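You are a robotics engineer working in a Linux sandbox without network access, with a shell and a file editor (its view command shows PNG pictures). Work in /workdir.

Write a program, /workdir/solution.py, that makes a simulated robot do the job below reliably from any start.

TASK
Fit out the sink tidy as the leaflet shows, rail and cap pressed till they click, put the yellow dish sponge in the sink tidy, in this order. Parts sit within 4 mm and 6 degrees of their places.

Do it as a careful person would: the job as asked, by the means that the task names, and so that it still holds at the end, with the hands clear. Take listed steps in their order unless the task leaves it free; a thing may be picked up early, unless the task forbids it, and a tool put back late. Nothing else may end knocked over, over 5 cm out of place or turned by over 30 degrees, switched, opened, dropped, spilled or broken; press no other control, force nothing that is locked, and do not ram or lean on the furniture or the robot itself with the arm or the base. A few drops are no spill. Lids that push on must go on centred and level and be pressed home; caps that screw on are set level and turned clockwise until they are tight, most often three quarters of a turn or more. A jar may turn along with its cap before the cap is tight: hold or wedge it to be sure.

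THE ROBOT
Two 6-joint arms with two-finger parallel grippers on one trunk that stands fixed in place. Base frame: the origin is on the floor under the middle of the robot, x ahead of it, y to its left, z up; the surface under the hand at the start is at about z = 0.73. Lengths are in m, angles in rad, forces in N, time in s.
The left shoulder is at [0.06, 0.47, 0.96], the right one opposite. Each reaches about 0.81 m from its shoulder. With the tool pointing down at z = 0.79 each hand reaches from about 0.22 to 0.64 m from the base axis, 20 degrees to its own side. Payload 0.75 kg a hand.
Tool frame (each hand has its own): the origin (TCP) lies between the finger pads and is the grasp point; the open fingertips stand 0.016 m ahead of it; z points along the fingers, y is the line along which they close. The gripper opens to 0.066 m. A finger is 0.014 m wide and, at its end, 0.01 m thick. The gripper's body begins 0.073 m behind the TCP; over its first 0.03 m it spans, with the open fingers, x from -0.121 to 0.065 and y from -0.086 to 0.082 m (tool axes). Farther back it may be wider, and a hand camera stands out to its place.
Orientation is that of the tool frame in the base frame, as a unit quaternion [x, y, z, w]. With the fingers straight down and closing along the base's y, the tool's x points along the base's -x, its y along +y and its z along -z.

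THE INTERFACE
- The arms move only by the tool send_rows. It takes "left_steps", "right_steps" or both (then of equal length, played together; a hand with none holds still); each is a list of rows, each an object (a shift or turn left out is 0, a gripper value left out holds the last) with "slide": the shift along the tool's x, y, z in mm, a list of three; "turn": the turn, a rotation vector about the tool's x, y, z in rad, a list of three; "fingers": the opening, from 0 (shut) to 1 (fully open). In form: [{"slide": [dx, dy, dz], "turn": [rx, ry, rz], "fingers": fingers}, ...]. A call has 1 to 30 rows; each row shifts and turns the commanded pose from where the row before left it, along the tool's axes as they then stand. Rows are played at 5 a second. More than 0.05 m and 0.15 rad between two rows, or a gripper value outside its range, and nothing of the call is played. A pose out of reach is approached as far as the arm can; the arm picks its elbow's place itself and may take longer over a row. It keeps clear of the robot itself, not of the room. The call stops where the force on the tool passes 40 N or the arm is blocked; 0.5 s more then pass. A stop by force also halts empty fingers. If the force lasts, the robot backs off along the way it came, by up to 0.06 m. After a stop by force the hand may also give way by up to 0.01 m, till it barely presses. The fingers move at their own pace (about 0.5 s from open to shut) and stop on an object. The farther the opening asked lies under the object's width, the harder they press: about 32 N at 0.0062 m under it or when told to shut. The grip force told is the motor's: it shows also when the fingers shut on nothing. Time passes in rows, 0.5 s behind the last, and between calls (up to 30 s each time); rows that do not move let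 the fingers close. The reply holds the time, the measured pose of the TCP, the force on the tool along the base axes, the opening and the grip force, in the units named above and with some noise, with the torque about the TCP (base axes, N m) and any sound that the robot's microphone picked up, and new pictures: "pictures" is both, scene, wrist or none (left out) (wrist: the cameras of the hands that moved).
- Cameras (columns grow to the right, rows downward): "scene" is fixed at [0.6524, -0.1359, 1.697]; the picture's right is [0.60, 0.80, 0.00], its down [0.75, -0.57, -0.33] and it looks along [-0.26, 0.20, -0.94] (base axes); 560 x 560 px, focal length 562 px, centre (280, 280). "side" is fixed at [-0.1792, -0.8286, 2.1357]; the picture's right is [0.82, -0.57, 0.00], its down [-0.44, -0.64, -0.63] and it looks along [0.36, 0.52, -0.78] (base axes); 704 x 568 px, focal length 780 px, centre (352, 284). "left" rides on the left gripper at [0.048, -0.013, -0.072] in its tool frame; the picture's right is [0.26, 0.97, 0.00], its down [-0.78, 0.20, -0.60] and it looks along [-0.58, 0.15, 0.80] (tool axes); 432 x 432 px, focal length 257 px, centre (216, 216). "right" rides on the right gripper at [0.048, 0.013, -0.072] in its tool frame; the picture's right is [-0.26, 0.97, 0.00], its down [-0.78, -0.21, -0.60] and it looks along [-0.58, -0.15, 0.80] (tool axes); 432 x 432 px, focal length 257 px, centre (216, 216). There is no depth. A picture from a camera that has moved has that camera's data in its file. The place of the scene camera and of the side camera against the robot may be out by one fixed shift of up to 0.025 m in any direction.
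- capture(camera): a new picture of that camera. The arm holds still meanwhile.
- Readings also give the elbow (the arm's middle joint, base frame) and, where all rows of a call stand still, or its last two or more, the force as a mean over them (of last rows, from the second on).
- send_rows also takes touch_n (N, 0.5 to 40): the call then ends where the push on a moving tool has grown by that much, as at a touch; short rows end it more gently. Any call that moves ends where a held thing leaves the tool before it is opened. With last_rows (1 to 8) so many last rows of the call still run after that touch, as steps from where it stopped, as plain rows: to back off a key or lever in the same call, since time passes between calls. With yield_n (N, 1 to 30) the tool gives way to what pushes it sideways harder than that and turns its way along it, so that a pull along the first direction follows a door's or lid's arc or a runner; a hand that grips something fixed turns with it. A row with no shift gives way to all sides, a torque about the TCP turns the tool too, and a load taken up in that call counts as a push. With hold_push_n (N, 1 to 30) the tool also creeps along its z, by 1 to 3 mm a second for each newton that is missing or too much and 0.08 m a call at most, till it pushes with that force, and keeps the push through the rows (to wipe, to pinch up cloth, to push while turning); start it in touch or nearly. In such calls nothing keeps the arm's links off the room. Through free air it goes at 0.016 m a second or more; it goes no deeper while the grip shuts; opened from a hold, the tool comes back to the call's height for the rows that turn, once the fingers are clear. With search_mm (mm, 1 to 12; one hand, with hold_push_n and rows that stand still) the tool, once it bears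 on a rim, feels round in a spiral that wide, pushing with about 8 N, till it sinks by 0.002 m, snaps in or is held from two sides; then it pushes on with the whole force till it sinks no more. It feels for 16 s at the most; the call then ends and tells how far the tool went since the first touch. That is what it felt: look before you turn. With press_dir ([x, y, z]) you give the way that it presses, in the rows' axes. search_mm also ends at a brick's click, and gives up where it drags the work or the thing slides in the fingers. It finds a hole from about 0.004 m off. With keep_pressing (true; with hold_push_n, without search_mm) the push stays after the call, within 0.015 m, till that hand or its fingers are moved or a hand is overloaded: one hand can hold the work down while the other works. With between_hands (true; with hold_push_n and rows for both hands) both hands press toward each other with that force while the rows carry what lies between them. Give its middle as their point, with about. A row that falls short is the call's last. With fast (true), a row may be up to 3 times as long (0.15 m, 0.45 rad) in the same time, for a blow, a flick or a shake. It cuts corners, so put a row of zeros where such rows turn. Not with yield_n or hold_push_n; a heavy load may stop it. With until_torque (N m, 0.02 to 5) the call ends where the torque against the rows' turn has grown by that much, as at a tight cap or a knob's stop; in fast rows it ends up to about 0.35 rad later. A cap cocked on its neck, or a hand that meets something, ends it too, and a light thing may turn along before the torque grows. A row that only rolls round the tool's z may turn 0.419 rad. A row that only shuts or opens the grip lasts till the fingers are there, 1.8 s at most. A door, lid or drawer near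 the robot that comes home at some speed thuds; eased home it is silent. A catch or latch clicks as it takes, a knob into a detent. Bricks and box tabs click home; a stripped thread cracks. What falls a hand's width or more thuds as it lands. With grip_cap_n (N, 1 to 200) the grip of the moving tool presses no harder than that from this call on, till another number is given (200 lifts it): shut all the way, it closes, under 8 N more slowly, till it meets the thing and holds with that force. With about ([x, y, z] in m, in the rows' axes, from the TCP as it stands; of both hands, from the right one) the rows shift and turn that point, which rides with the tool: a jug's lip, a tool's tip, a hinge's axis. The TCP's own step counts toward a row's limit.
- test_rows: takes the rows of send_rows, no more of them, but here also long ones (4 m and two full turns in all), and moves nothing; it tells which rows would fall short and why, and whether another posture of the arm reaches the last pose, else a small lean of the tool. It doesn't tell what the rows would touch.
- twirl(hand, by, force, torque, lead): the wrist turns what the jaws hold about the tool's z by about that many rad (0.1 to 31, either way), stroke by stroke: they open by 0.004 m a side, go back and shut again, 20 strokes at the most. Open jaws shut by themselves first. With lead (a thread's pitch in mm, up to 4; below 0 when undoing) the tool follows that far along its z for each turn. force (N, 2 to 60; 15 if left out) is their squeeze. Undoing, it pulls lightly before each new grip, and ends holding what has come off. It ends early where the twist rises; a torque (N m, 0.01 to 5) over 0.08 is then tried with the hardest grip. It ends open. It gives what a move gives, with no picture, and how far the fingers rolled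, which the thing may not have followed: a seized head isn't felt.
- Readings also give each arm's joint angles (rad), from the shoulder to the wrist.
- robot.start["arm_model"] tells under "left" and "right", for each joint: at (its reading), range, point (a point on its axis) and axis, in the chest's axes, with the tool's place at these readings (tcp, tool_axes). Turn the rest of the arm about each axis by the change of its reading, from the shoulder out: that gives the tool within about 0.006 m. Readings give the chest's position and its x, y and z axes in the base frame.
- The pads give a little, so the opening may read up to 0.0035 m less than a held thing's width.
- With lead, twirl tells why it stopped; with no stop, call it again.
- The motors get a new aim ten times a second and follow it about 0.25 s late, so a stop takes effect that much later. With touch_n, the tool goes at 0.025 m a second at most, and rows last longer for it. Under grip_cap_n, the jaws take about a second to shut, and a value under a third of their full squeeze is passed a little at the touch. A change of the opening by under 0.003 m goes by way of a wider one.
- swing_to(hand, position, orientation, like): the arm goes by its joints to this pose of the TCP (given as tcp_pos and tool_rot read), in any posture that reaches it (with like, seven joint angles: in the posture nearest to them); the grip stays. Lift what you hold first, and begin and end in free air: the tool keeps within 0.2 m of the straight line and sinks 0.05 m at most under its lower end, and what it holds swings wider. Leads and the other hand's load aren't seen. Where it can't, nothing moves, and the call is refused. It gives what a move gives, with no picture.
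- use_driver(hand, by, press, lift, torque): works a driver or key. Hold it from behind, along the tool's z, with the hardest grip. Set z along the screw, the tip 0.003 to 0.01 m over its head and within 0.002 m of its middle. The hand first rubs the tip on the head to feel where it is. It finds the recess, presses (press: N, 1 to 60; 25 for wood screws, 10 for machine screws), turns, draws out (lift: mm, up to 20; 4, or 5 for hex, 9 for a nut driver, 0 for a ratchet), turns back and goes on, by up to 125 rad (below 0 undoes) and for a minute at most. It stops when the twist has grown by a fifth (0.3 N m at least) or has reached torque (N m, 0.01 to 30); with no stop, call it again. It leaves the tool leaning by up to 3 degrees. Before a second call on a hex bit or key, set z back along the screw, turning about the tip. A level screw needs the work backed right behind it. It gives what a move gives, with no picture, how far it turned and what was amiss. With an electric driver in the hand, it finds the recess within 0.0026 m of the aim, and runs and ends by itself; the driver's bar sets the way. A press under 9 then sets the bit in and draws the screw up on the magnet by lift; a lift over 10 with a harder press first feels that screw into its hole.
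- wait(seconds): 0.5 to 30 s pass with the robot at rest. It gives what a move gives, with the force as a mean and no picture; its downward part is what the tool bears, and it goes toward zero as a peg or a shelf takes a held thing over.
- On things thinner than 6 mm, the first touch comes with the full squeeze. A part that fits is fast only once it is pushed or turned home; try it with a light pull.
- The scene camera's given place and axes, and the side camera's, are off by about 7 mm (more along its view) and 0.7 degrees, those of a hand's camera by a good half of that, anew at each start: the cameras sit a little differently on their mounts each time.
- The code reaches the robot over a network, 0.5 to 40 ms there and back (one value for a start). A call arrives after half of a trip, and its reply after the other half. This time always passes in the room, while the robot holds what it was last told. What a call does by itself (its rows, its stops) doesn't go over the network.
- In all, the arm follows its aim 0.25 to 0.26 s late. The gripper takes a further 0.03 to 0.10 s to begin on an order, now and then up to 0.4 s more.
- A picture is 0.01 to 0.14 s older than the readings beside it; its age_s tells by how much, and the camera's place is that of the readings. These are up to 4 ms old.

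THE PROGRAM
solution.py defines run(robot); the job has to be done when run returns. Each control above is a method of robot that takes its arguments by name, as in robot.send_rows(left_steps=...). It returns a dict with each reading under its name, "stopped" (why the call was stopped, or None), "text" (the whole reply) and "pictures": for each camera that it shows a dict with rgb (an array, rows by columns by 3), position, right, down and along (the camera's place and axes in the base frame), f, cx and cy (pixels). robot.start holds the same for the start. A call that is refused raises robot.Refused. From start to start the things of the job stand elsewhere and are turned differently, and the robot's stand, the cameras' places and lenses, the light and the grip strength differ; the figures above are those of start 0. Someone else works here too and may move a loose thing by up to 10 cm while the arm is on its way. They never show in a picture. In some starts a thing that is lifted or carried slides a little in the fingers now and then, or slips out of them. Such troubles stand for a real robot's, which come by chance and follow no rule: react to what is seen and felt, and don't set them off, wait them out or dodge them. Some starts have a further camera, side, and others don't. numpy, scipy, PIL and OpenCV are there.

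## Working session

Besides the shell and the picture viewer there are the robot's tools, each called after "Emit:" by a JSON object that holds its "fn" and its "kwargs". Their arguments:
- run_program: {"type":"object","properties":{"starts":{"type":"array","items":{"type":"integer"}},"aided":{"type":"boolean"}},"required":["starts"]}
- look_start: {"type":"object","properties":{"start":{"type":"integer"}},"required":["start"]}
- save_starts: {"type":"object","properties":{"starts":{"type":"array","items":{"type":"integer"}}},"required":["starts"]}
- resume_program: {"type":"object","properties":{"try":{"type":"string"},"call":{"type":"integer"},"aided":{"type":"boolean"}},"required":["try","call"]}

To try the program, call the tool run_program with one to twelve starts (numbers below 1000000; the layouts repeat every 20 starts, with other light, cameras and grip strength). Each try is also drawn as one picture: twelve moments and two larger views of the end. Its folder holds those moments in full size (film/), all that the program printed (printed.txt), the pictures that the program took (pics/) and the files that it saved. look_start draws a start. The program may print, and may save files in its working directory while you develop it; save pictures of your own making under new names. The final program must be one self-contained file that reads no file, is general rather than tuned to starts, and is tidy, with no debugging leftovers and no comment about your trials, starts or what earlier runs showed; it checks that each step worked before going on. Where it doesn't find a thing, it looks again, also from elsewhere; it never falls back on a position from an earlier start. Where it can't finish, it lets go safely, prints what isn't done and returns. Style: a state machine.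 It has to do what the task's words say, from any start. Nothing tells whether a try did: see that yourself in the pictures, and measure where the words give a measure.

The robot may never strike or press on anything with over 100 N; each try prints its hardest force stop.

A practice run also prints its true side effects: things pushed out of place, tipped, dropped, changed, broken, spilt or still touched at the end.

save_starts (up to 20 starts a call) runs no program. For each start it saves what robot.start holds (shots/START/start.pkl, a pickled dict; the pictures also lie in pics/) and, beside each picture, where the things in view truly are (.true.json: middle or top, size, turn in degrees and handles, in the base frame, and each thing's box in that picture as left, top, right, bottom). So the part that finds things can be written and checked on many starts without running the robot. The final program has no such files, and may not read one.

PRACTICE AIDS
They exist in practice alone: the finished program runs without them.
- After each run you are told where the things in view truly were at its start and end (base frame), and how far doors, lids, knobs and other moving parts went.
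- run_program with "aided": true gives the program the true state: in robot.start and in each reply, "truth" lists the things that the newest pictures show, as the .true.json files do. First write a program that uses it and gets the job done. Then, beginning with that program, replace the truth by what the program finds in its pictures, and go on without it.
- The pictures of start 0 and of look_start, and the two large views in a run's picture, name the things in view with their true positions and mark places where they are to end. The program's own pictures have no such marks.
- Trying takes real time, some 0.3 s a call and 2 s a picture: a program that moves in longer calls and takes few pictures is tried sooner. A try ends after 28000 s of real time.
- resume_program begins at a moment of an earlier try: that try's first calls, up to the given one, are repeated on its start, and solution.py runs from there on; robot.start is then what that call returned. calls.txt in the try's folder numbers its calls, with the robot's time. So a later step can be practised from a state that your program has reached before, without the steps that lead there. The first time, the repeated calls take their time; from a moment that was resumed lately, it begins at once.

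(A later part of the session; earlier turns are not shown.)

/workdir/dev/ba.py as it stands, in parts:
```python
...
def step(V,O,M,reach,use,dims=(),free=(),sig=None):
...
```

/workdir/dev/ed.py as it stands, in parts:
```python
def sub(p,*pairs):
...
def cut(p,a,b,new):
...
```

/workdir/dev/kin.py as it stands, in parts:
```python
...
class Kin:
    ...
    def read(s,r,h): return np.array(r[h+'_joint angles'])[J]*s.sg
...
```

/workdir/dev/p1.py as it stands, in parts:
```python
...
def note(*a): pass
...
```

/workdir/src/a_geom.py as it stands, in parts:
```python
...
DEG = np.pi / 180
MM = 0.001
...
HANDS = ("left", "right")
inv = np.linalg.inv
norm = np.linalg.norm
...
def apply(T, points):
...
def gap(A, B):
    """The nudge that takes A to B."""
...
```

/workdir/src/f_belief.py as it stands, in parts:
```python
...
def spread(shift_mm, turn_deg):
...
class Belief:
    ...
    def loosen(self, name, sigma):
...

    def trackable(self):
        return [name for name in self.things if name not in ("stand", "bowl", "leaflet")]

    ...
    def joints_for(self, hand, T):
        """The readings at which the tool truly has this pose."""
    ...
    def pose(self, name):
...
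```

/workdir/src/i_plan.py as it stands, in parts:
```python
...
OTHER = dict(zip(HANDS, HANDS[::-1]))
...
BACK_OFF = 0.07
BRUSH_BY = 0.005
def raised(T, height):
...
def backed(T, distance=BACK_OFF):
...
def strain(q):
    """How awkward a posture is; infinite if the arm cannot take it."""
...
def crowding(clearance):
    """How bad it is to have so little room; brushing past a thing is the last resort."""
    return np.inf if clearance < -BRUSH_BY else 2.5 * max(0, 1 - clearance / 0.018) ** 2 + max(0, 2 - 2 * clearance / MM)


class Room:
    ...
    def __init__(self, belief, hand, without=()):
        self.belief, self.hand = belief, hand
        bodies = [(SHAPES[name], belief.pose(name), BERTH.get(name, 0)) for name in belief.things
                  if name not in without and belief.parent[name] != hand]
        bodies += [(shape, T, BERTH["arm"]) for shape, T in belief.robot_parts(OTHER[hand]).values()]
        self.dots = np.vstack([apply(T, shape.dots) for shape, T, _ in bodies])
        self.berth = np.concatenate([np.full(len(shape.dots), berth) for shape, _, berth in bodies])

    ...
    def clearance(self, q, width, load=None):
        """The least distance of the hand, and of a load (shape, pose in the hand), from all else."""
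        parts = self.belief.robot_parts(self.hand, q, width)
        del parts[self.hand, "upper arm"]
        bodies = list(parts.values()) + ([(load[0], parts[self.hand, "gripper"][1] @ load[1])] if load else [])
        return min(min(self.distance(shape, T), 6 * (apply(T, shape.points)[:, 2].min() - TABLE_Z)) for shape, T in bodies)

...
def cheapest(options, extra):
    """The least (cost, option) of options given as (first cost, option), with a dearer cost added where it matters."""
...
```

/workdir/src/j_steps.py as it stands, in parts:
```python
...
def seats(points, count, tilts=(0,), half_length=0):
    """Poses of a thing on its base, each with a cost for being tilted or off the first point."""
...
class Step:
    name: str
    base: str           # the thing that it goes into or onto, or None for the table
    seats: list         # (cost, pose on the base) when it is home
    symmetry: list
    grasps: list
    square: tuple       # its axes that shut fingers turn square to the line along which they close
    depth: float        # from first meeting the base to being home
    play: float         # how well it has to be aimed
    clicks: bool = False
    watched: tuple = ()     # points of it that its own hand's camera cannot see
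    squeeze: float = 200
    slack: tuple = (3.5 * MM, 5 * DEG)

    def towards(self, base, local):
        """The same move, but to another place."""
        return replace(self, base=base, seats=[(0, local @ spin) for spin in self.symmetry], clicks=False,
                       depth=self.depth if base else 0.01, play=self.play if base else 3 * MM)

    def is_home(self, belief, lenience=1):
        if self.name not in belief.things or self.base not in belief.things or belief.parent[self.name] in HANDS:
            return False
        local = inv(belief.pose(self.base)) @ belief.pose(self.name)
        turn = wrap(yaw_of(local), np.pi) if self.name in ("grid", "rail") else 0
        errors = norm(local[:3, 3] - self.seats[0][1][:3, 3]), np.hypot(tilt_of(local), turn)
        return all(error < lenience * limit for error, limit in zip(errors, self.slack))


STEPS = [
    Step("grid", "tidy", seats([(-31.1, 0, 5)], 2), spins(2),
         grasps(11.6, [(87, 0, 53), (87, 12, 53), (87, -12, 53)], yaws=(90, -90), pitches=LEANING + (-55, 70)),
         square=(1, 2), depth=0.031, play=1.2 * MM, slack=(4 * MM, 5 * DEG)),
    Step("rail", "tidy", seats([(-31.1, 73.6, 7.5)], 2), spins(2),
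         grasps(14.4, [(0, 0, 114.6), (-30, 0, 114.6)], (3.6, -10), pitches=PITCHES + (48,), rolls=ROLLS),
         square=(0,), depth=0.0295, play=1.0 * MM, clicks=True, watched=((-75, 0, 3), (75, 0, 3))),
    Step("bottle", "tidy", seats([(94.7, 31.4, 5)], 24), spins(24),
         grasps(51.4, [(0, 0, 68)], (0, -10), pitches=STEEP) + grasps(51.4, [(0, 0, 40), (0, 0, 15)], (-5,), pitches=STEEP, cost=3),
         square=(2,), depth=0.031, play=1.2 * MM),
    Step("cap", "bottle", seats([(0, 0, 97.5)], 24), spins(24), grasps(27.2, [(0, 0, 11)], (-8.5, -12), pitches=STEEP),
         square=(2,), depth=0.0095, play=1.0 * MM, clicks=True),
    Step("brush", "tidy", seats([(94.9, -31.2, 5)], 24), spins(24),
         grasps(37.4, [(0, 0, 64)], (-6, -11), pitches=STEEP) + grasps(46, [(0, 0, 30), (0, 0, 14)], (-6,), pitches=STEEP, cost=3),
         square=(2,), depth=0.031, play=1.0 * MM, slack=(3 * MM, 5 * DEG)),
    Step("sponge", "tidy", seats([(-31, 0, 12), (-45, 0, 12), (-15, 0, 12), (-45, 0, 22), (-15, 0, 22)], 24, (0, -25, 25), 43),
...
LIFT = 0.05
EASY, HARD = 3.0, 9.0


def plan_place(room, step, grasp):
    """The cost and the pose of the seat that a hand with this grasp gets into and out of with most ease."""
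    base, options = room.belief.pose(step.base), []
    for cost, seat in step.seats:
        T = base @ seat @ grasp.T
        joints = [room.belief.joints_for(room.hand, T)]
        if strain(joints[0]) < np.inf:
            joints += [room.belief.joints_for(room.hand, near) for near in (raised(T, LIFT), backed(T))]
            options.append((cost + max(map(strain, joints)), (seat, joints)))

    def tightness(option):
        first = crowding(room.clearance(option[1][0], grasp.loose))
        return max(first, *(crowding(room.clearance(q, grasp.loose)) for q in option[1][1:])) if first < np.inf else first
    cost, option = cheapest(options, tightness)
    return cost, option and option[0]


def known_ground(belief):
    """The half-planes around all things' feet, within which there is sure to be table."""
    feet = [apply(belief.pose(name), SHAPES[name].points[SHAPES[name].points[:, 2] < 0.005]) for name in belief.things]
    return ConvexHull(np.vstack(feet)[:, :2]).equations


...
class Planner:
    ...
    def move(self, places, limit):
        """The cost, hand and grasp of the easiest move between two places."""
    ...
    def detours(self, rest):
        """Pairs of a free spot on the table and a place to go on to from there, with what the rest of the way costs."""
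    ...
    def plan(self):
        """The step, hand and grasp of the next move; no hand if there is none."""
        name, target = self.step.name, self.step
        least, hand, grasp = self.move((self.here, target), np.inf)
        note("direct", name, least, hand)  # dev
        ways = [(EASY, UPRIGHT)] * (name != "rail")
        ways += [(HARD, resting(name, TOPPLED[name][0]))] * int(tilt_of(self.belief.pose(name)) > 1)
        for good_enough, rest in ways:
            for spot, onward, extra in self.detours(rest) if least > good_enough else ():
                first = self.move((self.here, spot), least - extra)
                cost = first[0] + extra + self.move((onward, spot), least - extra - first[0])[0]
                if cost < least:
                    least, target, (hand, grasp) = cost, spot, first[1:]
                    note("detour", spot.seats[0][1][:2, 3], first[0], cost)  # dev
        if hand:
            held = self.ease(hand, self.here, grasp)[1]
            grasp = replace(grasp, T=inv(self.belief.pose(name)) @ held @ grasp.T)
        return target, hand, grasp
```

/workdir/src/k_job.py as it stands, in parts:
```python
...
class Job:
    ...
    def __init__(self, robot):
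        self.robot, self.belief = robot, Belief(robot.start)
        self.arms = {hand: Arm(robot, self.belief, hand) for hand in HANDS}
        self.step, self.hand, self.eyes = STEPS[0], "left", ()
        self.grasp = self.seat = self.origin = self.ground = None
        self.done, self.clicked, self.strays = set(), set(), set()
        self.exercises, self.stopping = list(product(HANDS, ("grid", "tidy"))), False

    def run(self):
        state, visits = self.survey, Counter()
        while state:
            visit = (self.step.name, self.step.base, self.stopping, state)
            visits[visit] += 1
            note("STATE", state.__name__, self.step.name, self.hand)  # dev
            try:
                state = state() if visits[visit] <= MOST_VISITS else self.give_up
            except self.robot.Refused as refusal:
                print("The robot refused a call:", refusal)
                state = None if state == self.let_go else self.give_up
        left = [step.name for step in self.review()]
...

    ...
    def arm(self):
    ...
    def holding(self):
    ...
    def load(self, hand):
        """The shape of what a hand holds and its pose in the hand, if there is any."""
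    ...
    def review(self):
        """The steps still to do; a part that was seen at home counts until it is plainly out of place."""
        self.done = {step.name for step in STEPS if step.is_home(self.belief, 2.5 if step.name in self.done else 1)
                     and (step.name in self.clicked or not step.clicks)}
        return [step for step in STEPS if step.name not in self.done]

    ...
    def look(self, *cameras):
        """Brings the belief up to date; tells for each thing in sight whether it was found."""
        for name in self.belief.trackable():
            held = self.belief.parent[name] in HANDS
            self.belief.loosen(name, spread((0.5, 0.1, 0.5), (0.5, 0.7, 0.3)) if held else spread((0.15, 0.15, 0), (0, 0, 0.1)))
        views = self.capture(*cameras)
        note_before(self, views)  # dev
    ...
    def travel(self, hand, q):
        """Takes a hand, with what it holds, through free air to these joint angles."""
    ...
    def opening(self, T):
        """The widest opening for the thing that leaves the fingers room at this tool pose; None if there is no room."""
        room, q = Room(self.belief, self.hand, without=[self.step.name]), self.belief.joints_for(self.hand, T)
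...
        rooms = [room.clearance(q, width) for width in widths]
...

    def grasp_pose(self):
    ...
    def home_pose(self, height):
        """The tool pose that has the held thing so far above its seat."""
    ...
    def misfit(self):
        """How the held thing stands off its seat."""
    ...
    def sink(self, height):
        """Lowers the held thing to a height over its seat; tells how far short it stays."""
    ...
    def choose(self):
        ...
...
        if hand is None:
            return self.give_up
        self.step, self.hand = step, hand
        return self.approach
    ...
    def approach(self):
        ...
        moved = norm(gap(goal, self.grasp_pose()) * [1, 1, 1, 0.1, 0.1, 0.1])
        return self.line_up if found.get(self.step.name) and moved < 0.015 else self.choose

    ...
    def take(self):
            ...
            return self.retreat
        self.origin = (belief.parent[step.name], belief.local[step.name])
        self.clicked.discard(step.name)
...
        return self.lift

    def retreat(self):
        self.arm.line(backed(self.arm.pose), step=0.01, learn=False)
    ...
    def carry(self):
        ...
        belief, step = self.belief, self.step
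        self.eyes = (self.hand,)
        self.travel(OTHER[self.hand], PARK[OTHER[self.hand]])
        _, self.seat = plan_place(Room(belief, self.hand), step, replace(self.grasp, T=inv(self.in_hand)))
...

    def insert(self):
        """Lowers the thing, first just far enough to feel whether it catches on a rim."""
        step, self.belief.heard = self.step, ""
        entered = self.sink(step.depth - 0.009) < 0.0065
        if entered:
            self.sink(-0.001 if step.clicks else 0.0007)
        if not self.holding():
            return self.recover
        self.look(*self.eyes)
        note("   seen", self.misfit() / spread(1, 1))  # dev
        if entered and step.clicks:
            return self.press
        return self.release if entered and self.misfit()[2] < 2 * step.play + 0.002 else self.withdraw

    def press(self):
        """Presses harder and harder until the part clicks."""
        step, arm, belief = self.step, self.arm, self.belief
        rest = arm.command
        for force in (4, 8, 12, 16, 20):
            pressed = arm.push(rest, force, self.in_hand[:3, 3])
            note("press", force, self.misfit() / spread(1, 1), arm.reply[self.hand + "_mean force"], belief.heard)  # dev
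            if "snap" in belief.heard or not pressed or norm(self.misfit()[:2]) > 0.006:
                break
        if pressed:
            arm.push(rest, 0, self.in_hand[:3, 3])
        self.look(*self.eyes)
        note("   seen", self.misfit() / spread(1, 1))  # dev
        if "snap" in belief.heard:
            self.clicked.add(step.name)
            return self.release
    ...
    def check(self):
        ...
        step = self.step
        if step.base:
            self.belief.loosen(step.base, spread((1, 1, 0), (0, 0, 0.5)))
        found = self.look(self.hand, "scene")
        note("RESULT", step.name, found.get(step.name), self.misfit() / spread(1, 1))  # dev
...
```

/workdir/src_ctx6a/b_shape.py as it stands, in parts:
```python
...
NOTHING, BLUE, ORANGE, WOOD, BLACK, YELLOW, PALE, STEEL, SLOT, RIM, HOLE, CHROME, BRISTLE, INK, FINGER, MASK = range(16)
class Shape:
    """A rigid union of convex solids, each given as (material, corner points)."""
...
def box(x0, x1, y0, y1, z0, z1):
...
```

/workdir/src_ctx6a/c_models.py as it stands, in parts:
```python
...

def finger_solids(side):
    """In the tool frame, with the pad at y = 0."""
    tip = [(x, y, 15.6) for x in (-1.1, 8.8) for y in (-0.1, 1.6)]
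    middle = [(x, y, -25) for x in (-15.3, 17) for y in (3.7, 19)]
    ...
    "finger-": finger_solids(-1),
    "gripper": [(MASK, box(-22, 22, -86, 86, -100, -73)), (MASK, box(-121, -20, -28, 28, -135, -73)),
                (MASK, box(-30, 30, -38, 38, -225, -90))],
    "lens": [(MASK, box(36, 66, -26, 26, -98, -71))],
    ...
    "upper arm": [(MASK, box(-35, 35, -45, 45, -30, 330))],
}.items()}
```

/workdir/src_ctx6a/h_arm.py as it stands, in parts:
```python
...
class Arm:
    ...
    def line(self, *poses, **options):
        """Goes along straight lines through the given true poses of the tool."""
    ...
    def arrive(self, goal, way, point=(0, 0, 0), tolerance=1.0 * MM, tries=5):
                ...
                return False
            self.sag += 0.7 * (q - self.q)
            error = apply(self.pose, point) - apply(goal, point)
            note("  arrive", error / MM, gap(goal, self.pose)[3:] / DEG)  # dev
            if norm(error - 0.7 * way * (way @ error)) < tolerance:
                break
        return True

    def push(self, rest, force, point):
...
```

View /workdir/v/m.png

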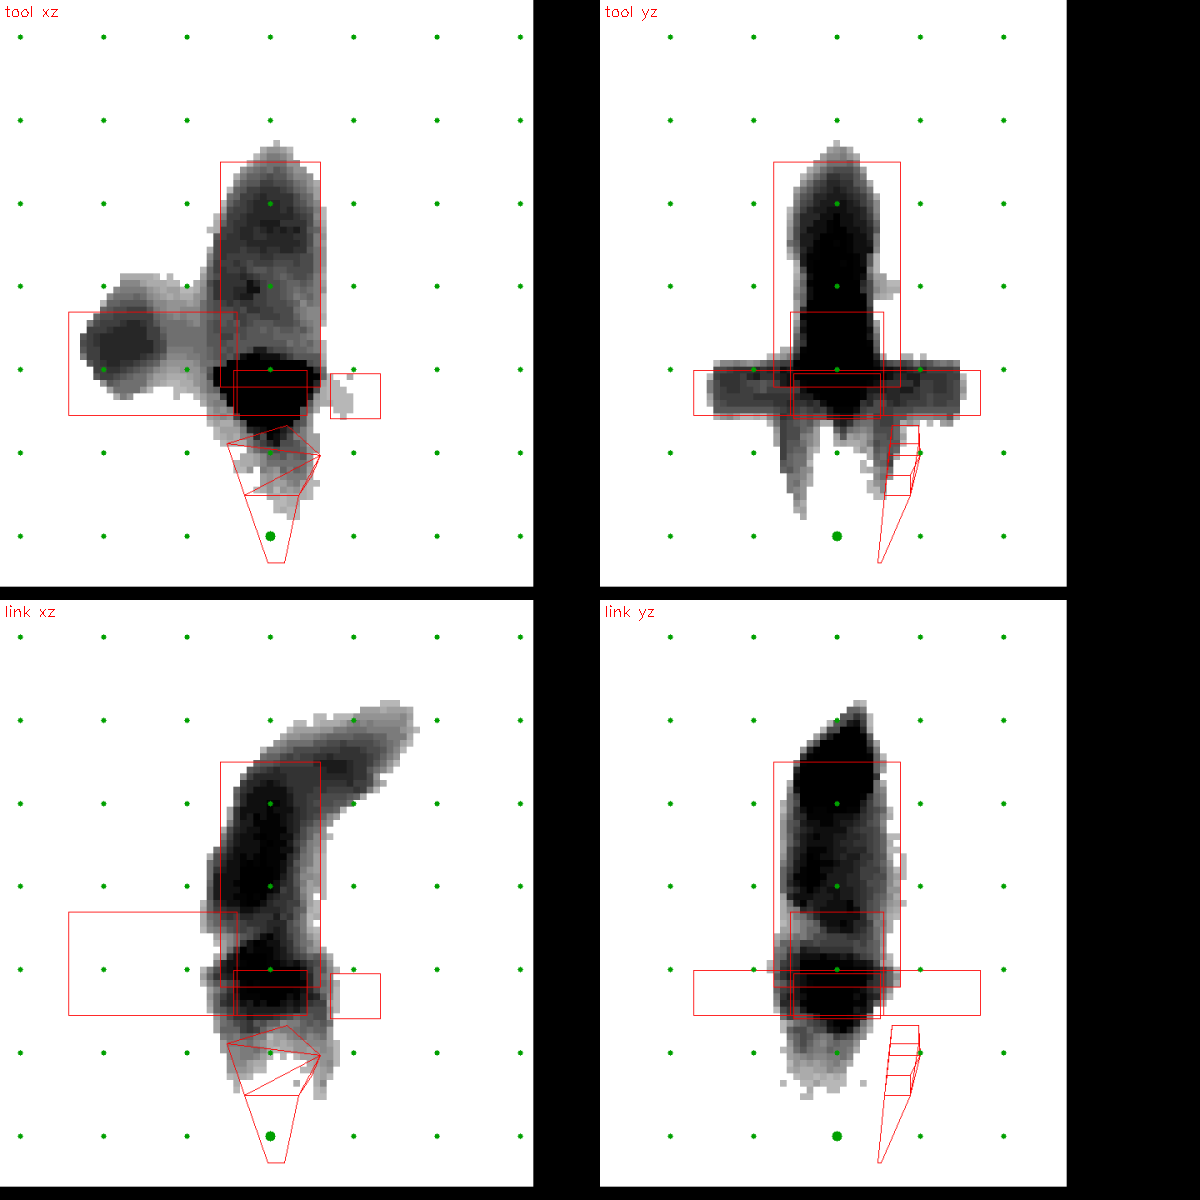

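```bash
cd /workdir && cat > /tmp/e5.py <<'E'
exec(open('/workdir/dev/ed.py').read())
p='/workdir/src/c_models.py'
sub(p,('''def finger_solids(side):
    """In the tool frame, with the pad at y = 0."""
    tip = [(x, y, 15.6) for x in (-1.1, 8.8) for y in (-0.1, 1.6)]''','''def finger_solids(side, across=(-1.1, 8.8), thickness=1.6):
    """In the tool frame, with the pad at y = 0."""
    tip = [(x, y, 15.6) for x in across for y in (-0.1, thickness)]'''),
('''[(MASK, box(-22, 22, -86, 86, -100, -73)), (MASK, box(-121, -20, -28, 28, -135, -73)),
                (MASK, box(-30, 30, -38, 38, -225, -90))],''','''[(MASK, np.vstack([box(-22, 22, -86, 86, -102, -73), box(-32, 32, -32, 32, -102, -76)])),
                (MASK, box(-121, -20, -28, 28, -145, -73)), (MASK, box(-38, 34, -38, 38, -230, -90))],'''),
('''}.items()}''','''}.items()}
PADDED = {name: Shape(finger_solids(side, (-7, 8.8), 10)) for name, side in (("finger+", 1), ("finger-", -1))}'''))
p='/workdir/src/f_belief.py'
sub(p,('''    def trackable(self):''','''    def rides_on(self, name, others):
        """Whether a thing is one of the others, or is borne by one of them."""
        return name is not None and (name in others or self.rides_on(self.parent[name], others))

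    def trackable(self):'''))
p='/workdir/src/i_plan.py'
sub(p,('''                  if name not in without and belief.parent[name] != hand]''','''                  if not belief.rides_on(name, (hand, *without))]'''),
('''        bodies = list(parts.values()) + ([(load[0], parts[self.hand, "gripper"][1] @ load[1])] if load else [])
''','''        bodies = [(PADDED.get(part, shape), T) for (_, part), (shape, T) in parts.items()]
        bodies += [(load[0], parts[self.hand, "gripper"][1] @ load[1])] if load else []
'''),
('max(0, 2 - 2 * clearance / MM)','max(0, 4 - clearance / MM)'))
p='/workdir/src/j_steps.py'
cut(p,'def plan_place(','def known_ground','''def plan_place(room, step, grasp):
    """The cost and the pose of the seat that a hand with this grasp gets into and out of with most ease."""
    base, options = room.belief.pose(step.base), []

    def joints(T):
        return room.belief.joints_for(room.hand, T)
    for cost, seat in step.seats:
        T = base @ seat @ grasp.T
        if strain(joints(T)) < np.inf:
            options.append((cost + max(strain(joints(near)) for near in (T, raised(T, LIFT), backed(T))), seat))

    def tightness(seat):
        T, worst = base @ seat @ grasp.T, 0
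        for near in [T] + [move(T, k * BACK_OFF / 3) for k in (1, 2, 3) for move in (raised, backed)]:
            worst = max(worst, crowding(room.clearance(joints(near), grasp.loose))) if worst < np.inf else worst
        return worst
    return cheapest(options, tightness)


''')
sub(p,('EASY, HARD = 3.0, 9.0','SKIM = 0.002\nEASY, HARD = 2.5, 9.0'),
('''        for good_enough, rest in ways:
            for spot, onward, extra in self.detours(rest) if least > good_enough else ():''','''        seating = self.move((target,), least)[0]
        for good_enough, rest in ways:
            for spot, onward, extra in self.detours(rest) if least > good_enough + seating or not hand else ():'''),
('''    slack: tuple = (3.5 * MM, 5 * DEG)''','''    slack: tuple = (2.8 * MM, 4 * DEG)'''),
(', play=1.2 * MM, slack=(4 * MM, 5 * DEG)),',', play=1.2 * MM),'),
(', play=1.0 * MM, slack=(3 * MM, 5 * DEG)),',', play=1.0 * MM),'),
('watched=((-75, 0, 3), (75, 0, 3))),','watched=((-75, 0, 3), (75, 0, 3)),\n         slack=(6 * MM, 6 * DEG)),'),
('depth=0.0095, play=1.0 * MM, clicks=True),','depth=0.0095, play=1.0 * MM, clicks=True, slack=(6 * MM, 10 * DEG)),'),
('errors = norm(local[:3, 3] - self.seats[0][1][:3, 3]),','errors = norm((local[:3, 3] - self.seats[0][1][:3, 3]) * [1, 1, 0.6]),'))
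p='/workdir/src/h_arm.py'
sub(p,('''            self.sag += 0.7 * (q - self.q)
            error = apply(self.pose, point) - apply(goal, point)
            note("  arrive", error / MM, gap(goal, self.pose)[3:] / DEG)  # dev
''','''            error = apply(self.pose, point) - apply(goal, point)
            note("  arrive", error / MM, gap(goal, self.pose)[3:] / DEG)  # dev
            if norm(error) > 0.013:
                return False
            self.sag += 0.7 * (q - self.q)
'''))
p='/workdir/src/k_job.py'
sub(p,('''        self.exercises, self.stopping = list(product(HANDS, ("grid", "tidy"))), False
''','''        self.exercises = list(product(HANDS, ("grid", "tidy")))
        self.attempts, self.visit, self.stopping = Counter(), 0, False
'''),
('''            visit = (self.step.name, self.step.base, self.stopping, state)
            visits[visit] += 1
''','''            key = (self.step.name, self.step.base, self.stopping, state)
            self.visit = visits[key] = visits[key] + 1
'''),('visits[visit] <= MOST','self.visit <= MOST'),
('''        """The steps still to do; a part that was seen at home counts until it is plainly out of place."""
        self.done = {step.name for step in STEPS if step.is_home(self.belief, 2.5 if step.name in self.done else 1)
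''','''        """The steps still to do; a part that has had several attempts need not be quite so well centred."""
        self.done = {step.name for step in STEPS if step.is_home(self.belief, min(0.9 + 0.1 * self.attempts[step.name], 1.35))
'''),
('''        """The widest opening for the thing that leaves the fingers room at this tool pose; None if there is no room."""''','''        """The opening that leaves most room on both sides of the fingers at this tool pose; None if there is none."""'''),
('''        rooms = [room.clearance(q, width) for width in widths]
        return next((width for width, free in zip(widths, rooms) if free >= np.clip(rooms[-1], -BRUSH_BY - 0.002, 0.005)), None)
''','''        free = [min(room.clearance(q, width), (width - self.grasp.width) / 2) + 0.05 * width for width in widths]
        return widths[np.argmax(free)] if room.clearance(q, widths[-1]) > -BRUSH_BY - 0.002 else None
'''),
('''        if hand is None:
            return self.give_up
''','''        self.attempts[step.name] += 1
        if hand is None:
            return self.choose if self.attempts[step.name] < 6 else self.give_up
'''),
('''        return self.line_up if found.get(self.step.name) and moved < 0.015 else self.choose''','''        wanted = self.step.name in [step.name for step in self.review()]
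        return self.line_up if wanted and found.get(self.step.name) and moved < 0.015 else self.choose'''),
('''        self.origin = (belief.parent[step.name], belief.local[step.name])
''','''        self.origin, self.eyes = (belief.parent[step.name], belief.local[step.name]), (self.hand,)
        nearly_home = step.base and step.is_home(belief, 3) and not step.clicks and step.name != "sponge"
        if nearly_home:
            there = inv(belief.pose(step.base)) @ belief.pose(step.name)
            self.seat = min((seat for _, seat in step.seats), key=lambda seat: norm(gap(seat, there)))
'''),
('''        return self.lift

''','''        return self.judge if nearly_home else self.lift

'''),
('''        self.eyes = (self.hand,)
        self.travel(OTHER''','''        self.eyes = (self.hand,)
        self.travel(OTHER'''),
('''        if step.base:
            self.belief.loosen(step.base, spread((1, 1, 0), (0, 0, 0.5)))
''','''        for name in self.belief.trackable():
            self.belief.loosen(name, spread((1, 1, 0), (0, 0, 0.5)))
'''))
cut(p,'    def insert(self):','    def press(self):','''    def insert(self):
        """Lowers the thing, first just far enough to feel whether it catches on a rim."""
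        step, self.belief.heard = self.step, ""
        if self.sink(step.depth - 0.009) > 0.0065:
            return self.withdraw
        self.sink(-0.001 if step.clicks else SKIM)
        return self.press if step.clicks else self.judge

    def judge(self):
        """Sees whether the thing is down and in the middle of its place."""
        if not self.holding():
            return self.recover
        self.look(*self.eyes)
        off = self.misfit()
        note("   seen", off / spread(1, 1))  # dev
        if off[2] > SKIM + 2 * self.step.play + 0.002:
            return self.withdraw
        return self.release if norm(off[:2]) < self.step.play * (0.8 + 0.15 * self.visit) else self.centre

    def centre(self):
        """Shifts the thing, just clear of the floor, to the middle of its place."""
        for _ in range(4):
            self.arm.line(self.home_pose(SKIM), step=0.002)
            note("centre", self.misfit() / spread(1, 1))  # dev
            if norm(self.misfit()[:2]) < 0.7 * self.step.play:
                break
        return self.judge

''')
sub(p,('''        rest = arm.command
        for force''','''        rest = arm.command
        if not self.holding():
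            return self.recover
        for force'''))
E
python3 /tmp/e5.py && ./build dev && time ./py dev/p1.py 2>&1 | tail -30
```

```text
1878 lines
1 25s 
0 26s 
3 24s 
2 34s 
4 27s 
5 22s 
6 28s 
8 22s 
7 54s 
9 26s 
10 29s cap r30[-0,6]
12 23s 
11 66s 
13 77s 
14 81s bot r30[39,25]>l30[28,16] | bru r30[40,28]>l30[26,8]
15 53s 
16 25s 
17 66s bru r40[7,36]>r0[26,16]
18 89s 
19 94s bru r20[20,4]
real	8m12.091s
user	14m54.309s
sys	0m1.506s
```

```bash
cd /workdir && ls && wc -l src/*.py solution.py
```

```text
build
dev
leaf.py
lg
pics
py
runs
shots
solution.py
src
src_ctx5a
src_ctx6a
start0
tab.py
v
    93 src/a_geom.py
    88 src/b_shape.py
    83 src/c_models.py
   163 src/d_view.py
    45 src/e_kin.py
   228 src/f_belief.py
   242 src/g_find.py
   122 src/h_arm.py
   124 src/i_plan.py
   194 src/j_steps.py
   437 src/k_job.py
  1878 solution.py
  3697 total
```

```bash
cd /workdir && cat src/k_job.py
```

```text
# ---------------------------------------------------------------- the job

THINGS = ("leaflet", "tidy", "block", "rail", "sponge", "bowl", "grid", "bottle", "brush", "cap")
LOOKOUTS = [(hand, backward(hand, tool_pose((0.36, side * y, 1.0), 0, -15 * DEG)))
            for y in (0.08, 0.3) for hand, side in zip(HANDS[::-1], (-1, 1))]
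MOST_VISITS = 16


def squared(step, local, grip_point):
    """A thing's pose in the hand once the fingers have drawn it to their middle and turned it square."""
    for axis in step.square:
        way = local[:3, axis]
        local = pose(rot(np.cross(way, way * [1, 0, 1]))) @ local
    return shift(0, -apply(local, grip_point)[1], 0) @ local


class Job:
    """The state machine: each state does its part, checks it and returns the next state."""

    def __init__(self, robot):
        self.robot, self.belief = robot, Belief(robot.start)
        self.arms = {hand: Arm(robot, self.belief, hand) for hand in HANDS}
        self.step, self.hand, self.eyes = STEPS[0], "left", ()
        self.grasp = self.seat = self.origin = self.ground = None
        self.done, self.clicked, self.strays = set(), set(), set()
        self.exercises = list(product(HANDS, ("grid", "tidy")))
        self.attempts, self.visit, self.stopping = Counter(), 0, False

    def run(self):
        state, visits = self.survey, Counter()
        while state:
            key = (self.step.name, self.step.base, self.stopping, state)
            self.visit = visits[key] = visits[key] + 1
            note("STATE", state.__name__, self.step.name, self.hand)  # dev
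            try:
                state = state() if self.visit <= MOST_VISITS else self.give_up
            except self.robot.Refused as refusal:
                print("The robot refused a call:", refusal)
                state = None if state == self.let_go else self.give_up
        left = [step.name for step in self.review()]
        print("Not done: " + ", ".join(left) if left else "The tidy is fitted out and the sponge is in it.")

    # ---- what the states share

    @property
    def arm(self):
        return self.arms[self.hand]

    @property
    def in_hand(self):
        return self.belief.local[self.step.name]

    def holding(self):
        return 0.55 * self.grasp.width < self.arm.width < self.grasp.width + 0.004

    def load(self, hand):
        """The shape of what a hand holds and its pose in the hand, if there is any."""
        belief = self.belief
        return next(((SHAPES[name], belief.local[name]) for name in belief.things if belief.parent[name] == hand), None)

    def review(self):
        """The steps still to do; a part that has had several attempts need not be quite so well centred."""
        self.done = {step.name for step in STEPS if step.is_home(self.belief, min(0.9 + 0.1 * self.attempts[step.name], 1.35))
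                     and (step.name in self.clicked or not step.clicks)}
        return [step for step in STEPS if step.name not in self.done]

    def capture(self, *cameras):
        belief = self.belief
        belief.take(self.robot.wait(seconds=0.5))
        return [belief.view(name, belief.listen(self.robot.capture(camera=name))["pictures"][name]) for name in cameras]

    def look(self, *cameras):
        """Brings the belief up to date; tells for each thing in sight whether it was found."""
        for name in self.belief.trackable():
            held = self.belief.parent[name] in HANDS
            self.belief.loosen(name, spread((0.5, 0.1, 0.5), (0.5, 0.7, 0.3)) if held else spread((0.15, 0.15, 0), (0, 0, 0.1)))
        views = self.capture(*cameras)
        note_before(self, views)  # dev
        found = track(self.belief, views)
        note_after(self, views)  # dev
        return found

    def find(self, views, name, area=WORK_AREA):
        """Searches for a thing; one that was lost may lie in any way, or have dropped into its holder."""
        holders = [IN_BLOCK] * (name == "rail")
        if name == "bowl":
            area = around(self.belief.pose("sponge"), 0.1) if "sponge" in self.belief.things else area
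        if name not in self.strays:
            return discover(self.belief, views, name, area, rests_of(name)[:name != "rail"], holders)
        holders += [(step.base, step.seats[0][1]) for step in STEPS if step.name == name]
        return discover(self.belief, views, name, area, rests_of(name), holders)

    def lose(self, name):
        self.belief.forget(name)
        self.strays.add(name)

    def travel(self, hand, q):
        """Takes a hand, with what it holds, through free air to these joint angles."""
        if abs(q - self.arms[hand].q).max() < 0.05:
            return True
        load = self.load(hand)
        path = Room(self.belief, hand).route(q, load)
        return path is not None and self.arms[hand].follow(path, step=0.025 if load else 0.04, rest=2)

    def park(self):
        return all([self.travel(hand, PARK[hand]) for hand in (OTHER[self.hand], self.hand)])

    def watch(self, hands, targets, shunned=np.zeros(3)):
        """Takes the best placed of these hands to where its camera sees the target points; gives the camera."""
        cost, q, hand = min((best_viewpoint(self.belief, hand, targets, shunned) + (hand,) for hand in hands), key=lambda v: v[0])
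        note("watch", hand, cost)  # dev
        if q is None or not self.arms[hand].grip(FULL_WIDTH) or not self.travel(hand, q):
            return ()
        return (hand,)

    def study(self, hands, name):
        """Takes pictures of where a thing is, from close by and from the scene camera."""
        self.park()
        T = raised(self.belief.pose(name), 0.02)
        return self.capture("scene", *self.watch(hands, apply(T, SHAPES[name].dots[::20])))

    def opening(self, T):
        """The opening that leaves most room on both sides of the fingers at this tool pose; None if there is none."""
        room, q = Room(self.belief, self.hand, without=[self.step.name]), self.belief.joints_for(self.hand, T)
        widths = np.linspace(self.grasp.wide, self.grasp.loose, 4)
        free = [min(room.clearance(q, width), (width - self.grasp.width) / 2) + 0.05 * width for width in widths]
        return widths[np.argmax(free)] if room.clearance(q, widths[-1]) > -BRUSH_BY - 0.002 else None

    def grasp_pose(self):
        return self.belief.pose(self.step.name) @ self.grasp.T

    def home_pose(self, height):
        """The tool pose that has the held thing so far above its seat."""
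        return raised(self.belief.pose(self.step.base) @ self.seat @ inv(self.in_hand), height)

    def misfit(self):
        """How the held thing stands off its seat."""
        return gap(self.belief.pose(self.step.base) @ self.seat, self.belief.pose(self.step.name))

    def sink(self, height):
        """Lowers the held thing to a height over its seat; tells how far short it stays."""
        self.arm.glide(self.arm.pose, raised(self.arm.pose, height - self.misfit()[2]))
        note("sink", height / MM, self.misfit() / spread(1, 1))  # dev
        return self.misfit()[2] - height

    # ---- states: finding the things

    def survey(self):
        """Clears the view, and finds out how the hand cameras sit from where they see the fingers."""
        for hand, arm in self.arms.items():
            arm.swing(PARK[hand])
        for view in self.capture(*HANDS):
            self.belief.fit([view], [(view.name, "finger+"), (view.name, "finger-")])
        return self.seek

    def seek(self):
        """Searches for the things whose place is not known, from more and more viewpoints."""
        belief = self.belief
        for hand, q in [(None, None)] + LOOKOUTS:
            if not (self.park() and (hand is None or self.travel(hand, q))):
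                continue
            scene, *close = self.capture("scene", *HANDS)
            note_before(self, [scene] + close)  # dev
            for views in ([scene], close):
                track(belief, views)
                for name in THINGS:
                    if name not in belief.things:
                        self.find(views, name)
            note_after(self, [scene] + close)  # dev
            if all(name in belief.things for name in ["tidy"] + [step.name for step in STEPS]):
                return self.calibrate
        return self.give_up

    def calibrate(self):
        """Lets each hand's camera see the larger parts from close by, which shows how its arm is out."""
        while self.exercises:
            hand, name = self.exercises.pop()
            views = self.study([hand], name)
            note_before(self, views)  # dev
            track(self.belief, views)
            note_after(self, views)  # dev
        return self.inspect

    def inspect(self):
        """Sees from close by how a thing lies that was lost and found again."""
        belief = self.belief
        name = next((name for name in THINGS if name in self.strays and name in belief.things), None)
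        if name is None:
            return self.choose
        T, views = belief.pose(name), self.study(HANDS, name)
        note_before(self, views)  # dev
        belief.forget(name)
        track(belief, views)
        found = self.find(views, name, around(T @ shift(SHAPES[name].middle), 0.12))
        note_after(self, views)  # dev
        if not found:
            belief.things.append(name)
        self.strays.remove(name)
        return self.inspect

    def choose(self):
        """Checks all things with the hands out of the way, and plans the next move."""
        belief = self.belief
        if self.stopping or not self.park():
            return self.give_up
        missing = [name for name, found in self.look("scene").items() if not found and name not in self.done]
        for name in missing:
            self.lose(name)
        if missing:
            return self.seek
        if not self.review():
            return None
        if "sponge" not in self.done and "bowl" in belief.things:
            discover(belief, self.capture("scene"), "bowl", around(belief.pose("bowl"), 0.12))
        if self.ground is None:
            self.ground = known_ground(belief)
        step, hand, self.grasp = Planner(belief, self.review()[0], self.ground).plan()
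        self.attempts[step.name] += 1
        if hand is None:
            return self.choose if self.attempts[step.name] < 6 else self.give_up
        self.step, self.hand = step, hand
        return self.approach

    # ---- states: taking a thing

    def approach(self):
        """Goes to a hand's width from the thing and sees whether all is still as planned."""
        goal = self.grasp_pose()
        if not (self.arm.grip(self.grasp.wide) and self.travel(self.hand, self.belief.joints_for(self.hand, backed(goal)))):
            return self.choose
        found = self.look(self.hand, "scene")
        moved = norm(gap(goal, self.grasp_pose()) * [1, 1, 1, 0.1, 0.1, 0.1])
        wanted = self.step.name in [step.name for step in self.review()]
        return self.line_up if wanted and found.get(self.step.name) and moved < 0.015 else self.choose

    def line_up(self):
        """Brings the open fingers in line with the thing."""
        goal = backed(self.grasp_pose(), NEAR)
        if not (self.opening(self.grasp_pose()) and self.arm.arrive(goal, goal[:3, 2], tolerance=1.5 * MM, tries=3)):
            return self.retreat
        found = self.look(self.hand, "scene")
        off = norm((inv(self.arm.pose) @ self.grasp_pose())[:2, 3])
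        if not found.get(self.step.name) or off > 0.015:
            return self.retreat
        return self.take if off < 2.5 * MM else self.line_up

    def take(self):
        """Goes around the thing and shuts the fingers on it."""
        belief, step, arm = self.belief, self.step, self.arm
        width = self.opening(self.grasp_pose())
        if width is None or not (width == self.grasp.wide or arm.grip(width)):
            return self.retreat
        arm.glide(arm.pose, backed(arm.pose, -(inv(arm.pose) @ self.grasp_pose())[2, 3]), 0.004, touch_n=18)
        self.look(self.hand)
        local = inv(arm.pose) @ belief.pose(step.name)
        note("before shut", gap(np.eye(4), local @ self.grasp.T) / spread(1, 1), "open", width / MM)  # dev
        if norm((local @ self.grasp.T)[:3, 3]) > 5 * MM:
            return self.retreat
        arm.grip(0, grip_cap_n=step.squeeze)
        note("width", arm.width / MM)  # dev
        if not self.holding():
            arm.grip(width, grip_cap_n=200)
            return self.retreat
        self.origin, self.eyes = (belief.parent[step.name], belief.local[step.name]), (self.hand,)
        nearly_home = step.base and step.is_home(belief, 3) and not step.clicks and step.name != "sponge"
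        if nearly_home:
            there = inv(belief.pose(step.base)) @ belief.pose(step.name)
            self.seat = min((seat for _, seat in step.seats), key=lambda seat: norm(gap(seat, there)))
        self.clicked.discard(step.name)
        belief.hang(step.name, self.hand, squared(step, local, self.grasp.T[:3, 3]), spread((1, 0.3, 1), (1, 1.5, 0.7)))
        return self.judge if nearly_home else self.lift

    def retreat(self):
        self.arm.line(backed(self.arm.pose), step=0.01, learn=False)
        return self.choose

    def lift(self):
        self.arm.line(raised(self.arm.pose, LIFT), step=0.008, rest=2)
        if self.origin[0]:
            self.belief.loosen(self.origin[0], spread((2, 2, 0), (0, 0, 1)))
        if not self.holding():
            return self.recover
        self.look(self.hand, "scene")
        return self.carry

    # ---- states: seating it

    def carry(self):
        """Takes the thing to just above its seat."""
        belief, step = self.belief, self.step
        self.eyes = (self.hand,)
        self.travel(OTHER[self.hand], PARK[OTHER[self.hand]])
        _, self.seat = plan_place(Room(belief, self.hand), step, replace(self.grasp, T=inv(self.in_hand)))
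        if self.seat is None:
            return self.give_up
        arrived = self.travel(self.hand, belief.joints_for(self.hand, self.home_pose(step.depth + HOVER)))
        if not self.holding():
            return self.recover
        self.look(self.hand, "scene")
        if not arrived or norm(self.misfit()[:2]) > 0.02:
            return self.carry
        return self.call_helper if step.watched and step.base else self.aim

    def call_helper(self):
        """Has the other hand's camera watch where the thing meets its seat."""
        T = self.belief.pose(self.step.name)
        points = apply(T, MM * np.array(self.step.watched or [(0, 0, 0)]))
        self.eyes = (self.hand,) + self.watch([OTHER[self.hand]], np.vstack([points, points - HOVER * UP]), T[:3, 1])
        if not self.holding():
            return self.recover
        self.look(*self.eyes, "scene")
        return self.aim

    def aim(self):
        """Lines the thing up with its seat until the pictures agree."""
        step = self.step
        self.arm.arrive(self.home_pose(step.depth + 0.004), -UP, self.in_hand[:3, 3], step.play)
        if not self.holding():
            return self.recover
        found = self.look(*self.eyes)
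        note("aimed", self.misfit() / spread(1, 1), "doubt", self.belief.doubt(step.name, step.base) / MM)  # dev
        if found.get(step.base) is False or norm(self.misfit()[:2]) > 0.02:
            self.look(self.hand, "scene")
            return self.carry
        return self.insert if norm(self.misfit() * [1, 1, 0, 0.05, 0.05, 0.05]) < 1.6 * step.play else self.aim

    def insert(self):
        """Lowers the thing, first just far enough to feel whether it catches on a rim."""
        step, self.belief.heard = self.step, ""
        if self.sink(step.depth - 0.009) > 0.0065:
            return self.withdraw
        self.sink(-0.001 if step.clicks else SKIM)
        return self.press if step.clicks else self.judge

    def judge(self):
        """Sees whether the thing is down and in the middle of its place."""
        if not self.holding():
            return self.recover
        self.look(*self.eyes)
        off = self.misfit()
        note("   seen", off / spread(1, 1))  # dev
        if off[2] > SKIM + 2 * self.step.play + 0.002:
            return self.withdraw
        return self.release if norm(off[:2]) < self.step.play * (0.8 + 0.15 * self.visit) else self.centre

    def centre(self):
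        """Shifts the thing, just clear of the floor, to the middle of its place."""
        for _ in range(4):
            self.arm.line(self.home_pose(SKIM), step=0.002)
            note("centre", self.misfit() / spread(1, 1))  # dev
            if norm(self.misfit()[:2]) < 0.7 * self.step.play:
                break
        return self.judge

    def press(self):
        """Presses harder and harder until the part clicks."""
        step, arm, belief = self.step, self.arm, self.belief
        rest = arm.command
        if not self.holding():
            return self.recover
        for force in (4, 8, 12, 16, 20):
            pressed = arm.push(rest, force, self.in_hand[:3, 3])
            note("press", force, self.misfit() / spread(1, 1), arm.reply[self.hand + "_mean force"], belief.heard)  # dev
            if "snap" in belief.heard or not pressed or norm(self.misfit()[:2]) > 0.006:
                break
        if pressed:
            arm.push(rest, 0, self.in_hand[:3, 3])
        self.look(*self.eyes)
        note("   seen", self.misfit() / spread(1, 1))  # dev
        if "snap" in belief.heard:
            self.clicked.add(step.name)
            return self.release
        return self.withdraw

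    def withdraw(self):
        """Lifts a thing that caught, for another try."""
        self.arm.line(raised(self.arm.pose, self.step.depth + HOVER - self.misfit()[2]), step=0.004, learn=False)
        if not self.holding():
            return self.recover
        self.belief.loosen(self.step.name, spread((1, 0, 1), 1.5))
        return self.call_helper

    def release(self):
        belief, step, arm = self.belief, self.step, self.arm
        local, seat = inv(belief.pose(step.base)) @ belief.pose(step.name), step.seats[0][1]
        arm.grip(self.opening(arm.pose) or self.grasp.loose, grip_cap_n=200)
        settled = pose(rz(yaw_of(local @ inv(seat))) @ seat[:3, :3], [*local[:2, 3], seat[2, 3]])
        belief.hang(step.name, step.base, local if tilt_of(seat) > 1 else settled, spread((1.5, 1.5, 1), 1.5) * step.play / MM)
        self.travel(OTHER[self.hand], PARK[OTHER[self.hand]])
        arm.line(backed(arm.pose), step=0.01, rest=2)
        return self.check

    def check(self):
        """Sees where the thing has come to stand."""
        step = self.step
        for name in self.belief.trackable():
            self.belief.loosen(name, spread((1, 1, 0), (0, 0, 0.5)))
        found = self.look(self.hand, "scene")
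        note("RESULT", step.name, found.get(step.name), self.misfit() / spread(1, 1))  # dev
        if not found.get(step.name):
            self.lose(step.name)
            return self.seek
        self.review()
        return self.choose

    # ---- states: when things go wrong

    def recover(self):
        """Clears the hand that a thing has slipped out of."""
        note("SLIP", self.step.name, self.belief.pose(self.step.name)[:3, 3])  # dev
        self.lose(self.step.name)
        self.arm.line(raised(self.arm.pose, 0.05), step=0.01, learn=False)
        self.arm.grip(FULL_WIDTH, grip_cap_n=200)
        return self.seek

    def give_up(self):
        """Takes a held thing back to where it came from."""
        first, self.stopping = not self.stopping, True
        if first and self.load(self.hand):
            self.step = self.step.towards(*self.origin)
            return self.carry
        return self.let_go

    def let_go(self):
        """Lowers what is still held until it touches, opens the fingers and clears the hands."""
        arm, load = self.arm, self.load(self.hand)
        if load:
            lowest = apply(arm.pose @ load[1], load[0].points)[:, 2].min()
            arm.line(raised(arm.pose, TABLE_Z - lowest), step=0.004, learn=False, touch_n=10)
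            arm.grip(self.grasp.wide, grip_cap_n=200)
            self.belief.hang(self.step.name, None, self.belief.pose(self.step.name), spread(10, 10))
            arm.line(backed(arm.pose), step=0.01)
        self.park()


def run(robot):
    Job(robot).run()
```

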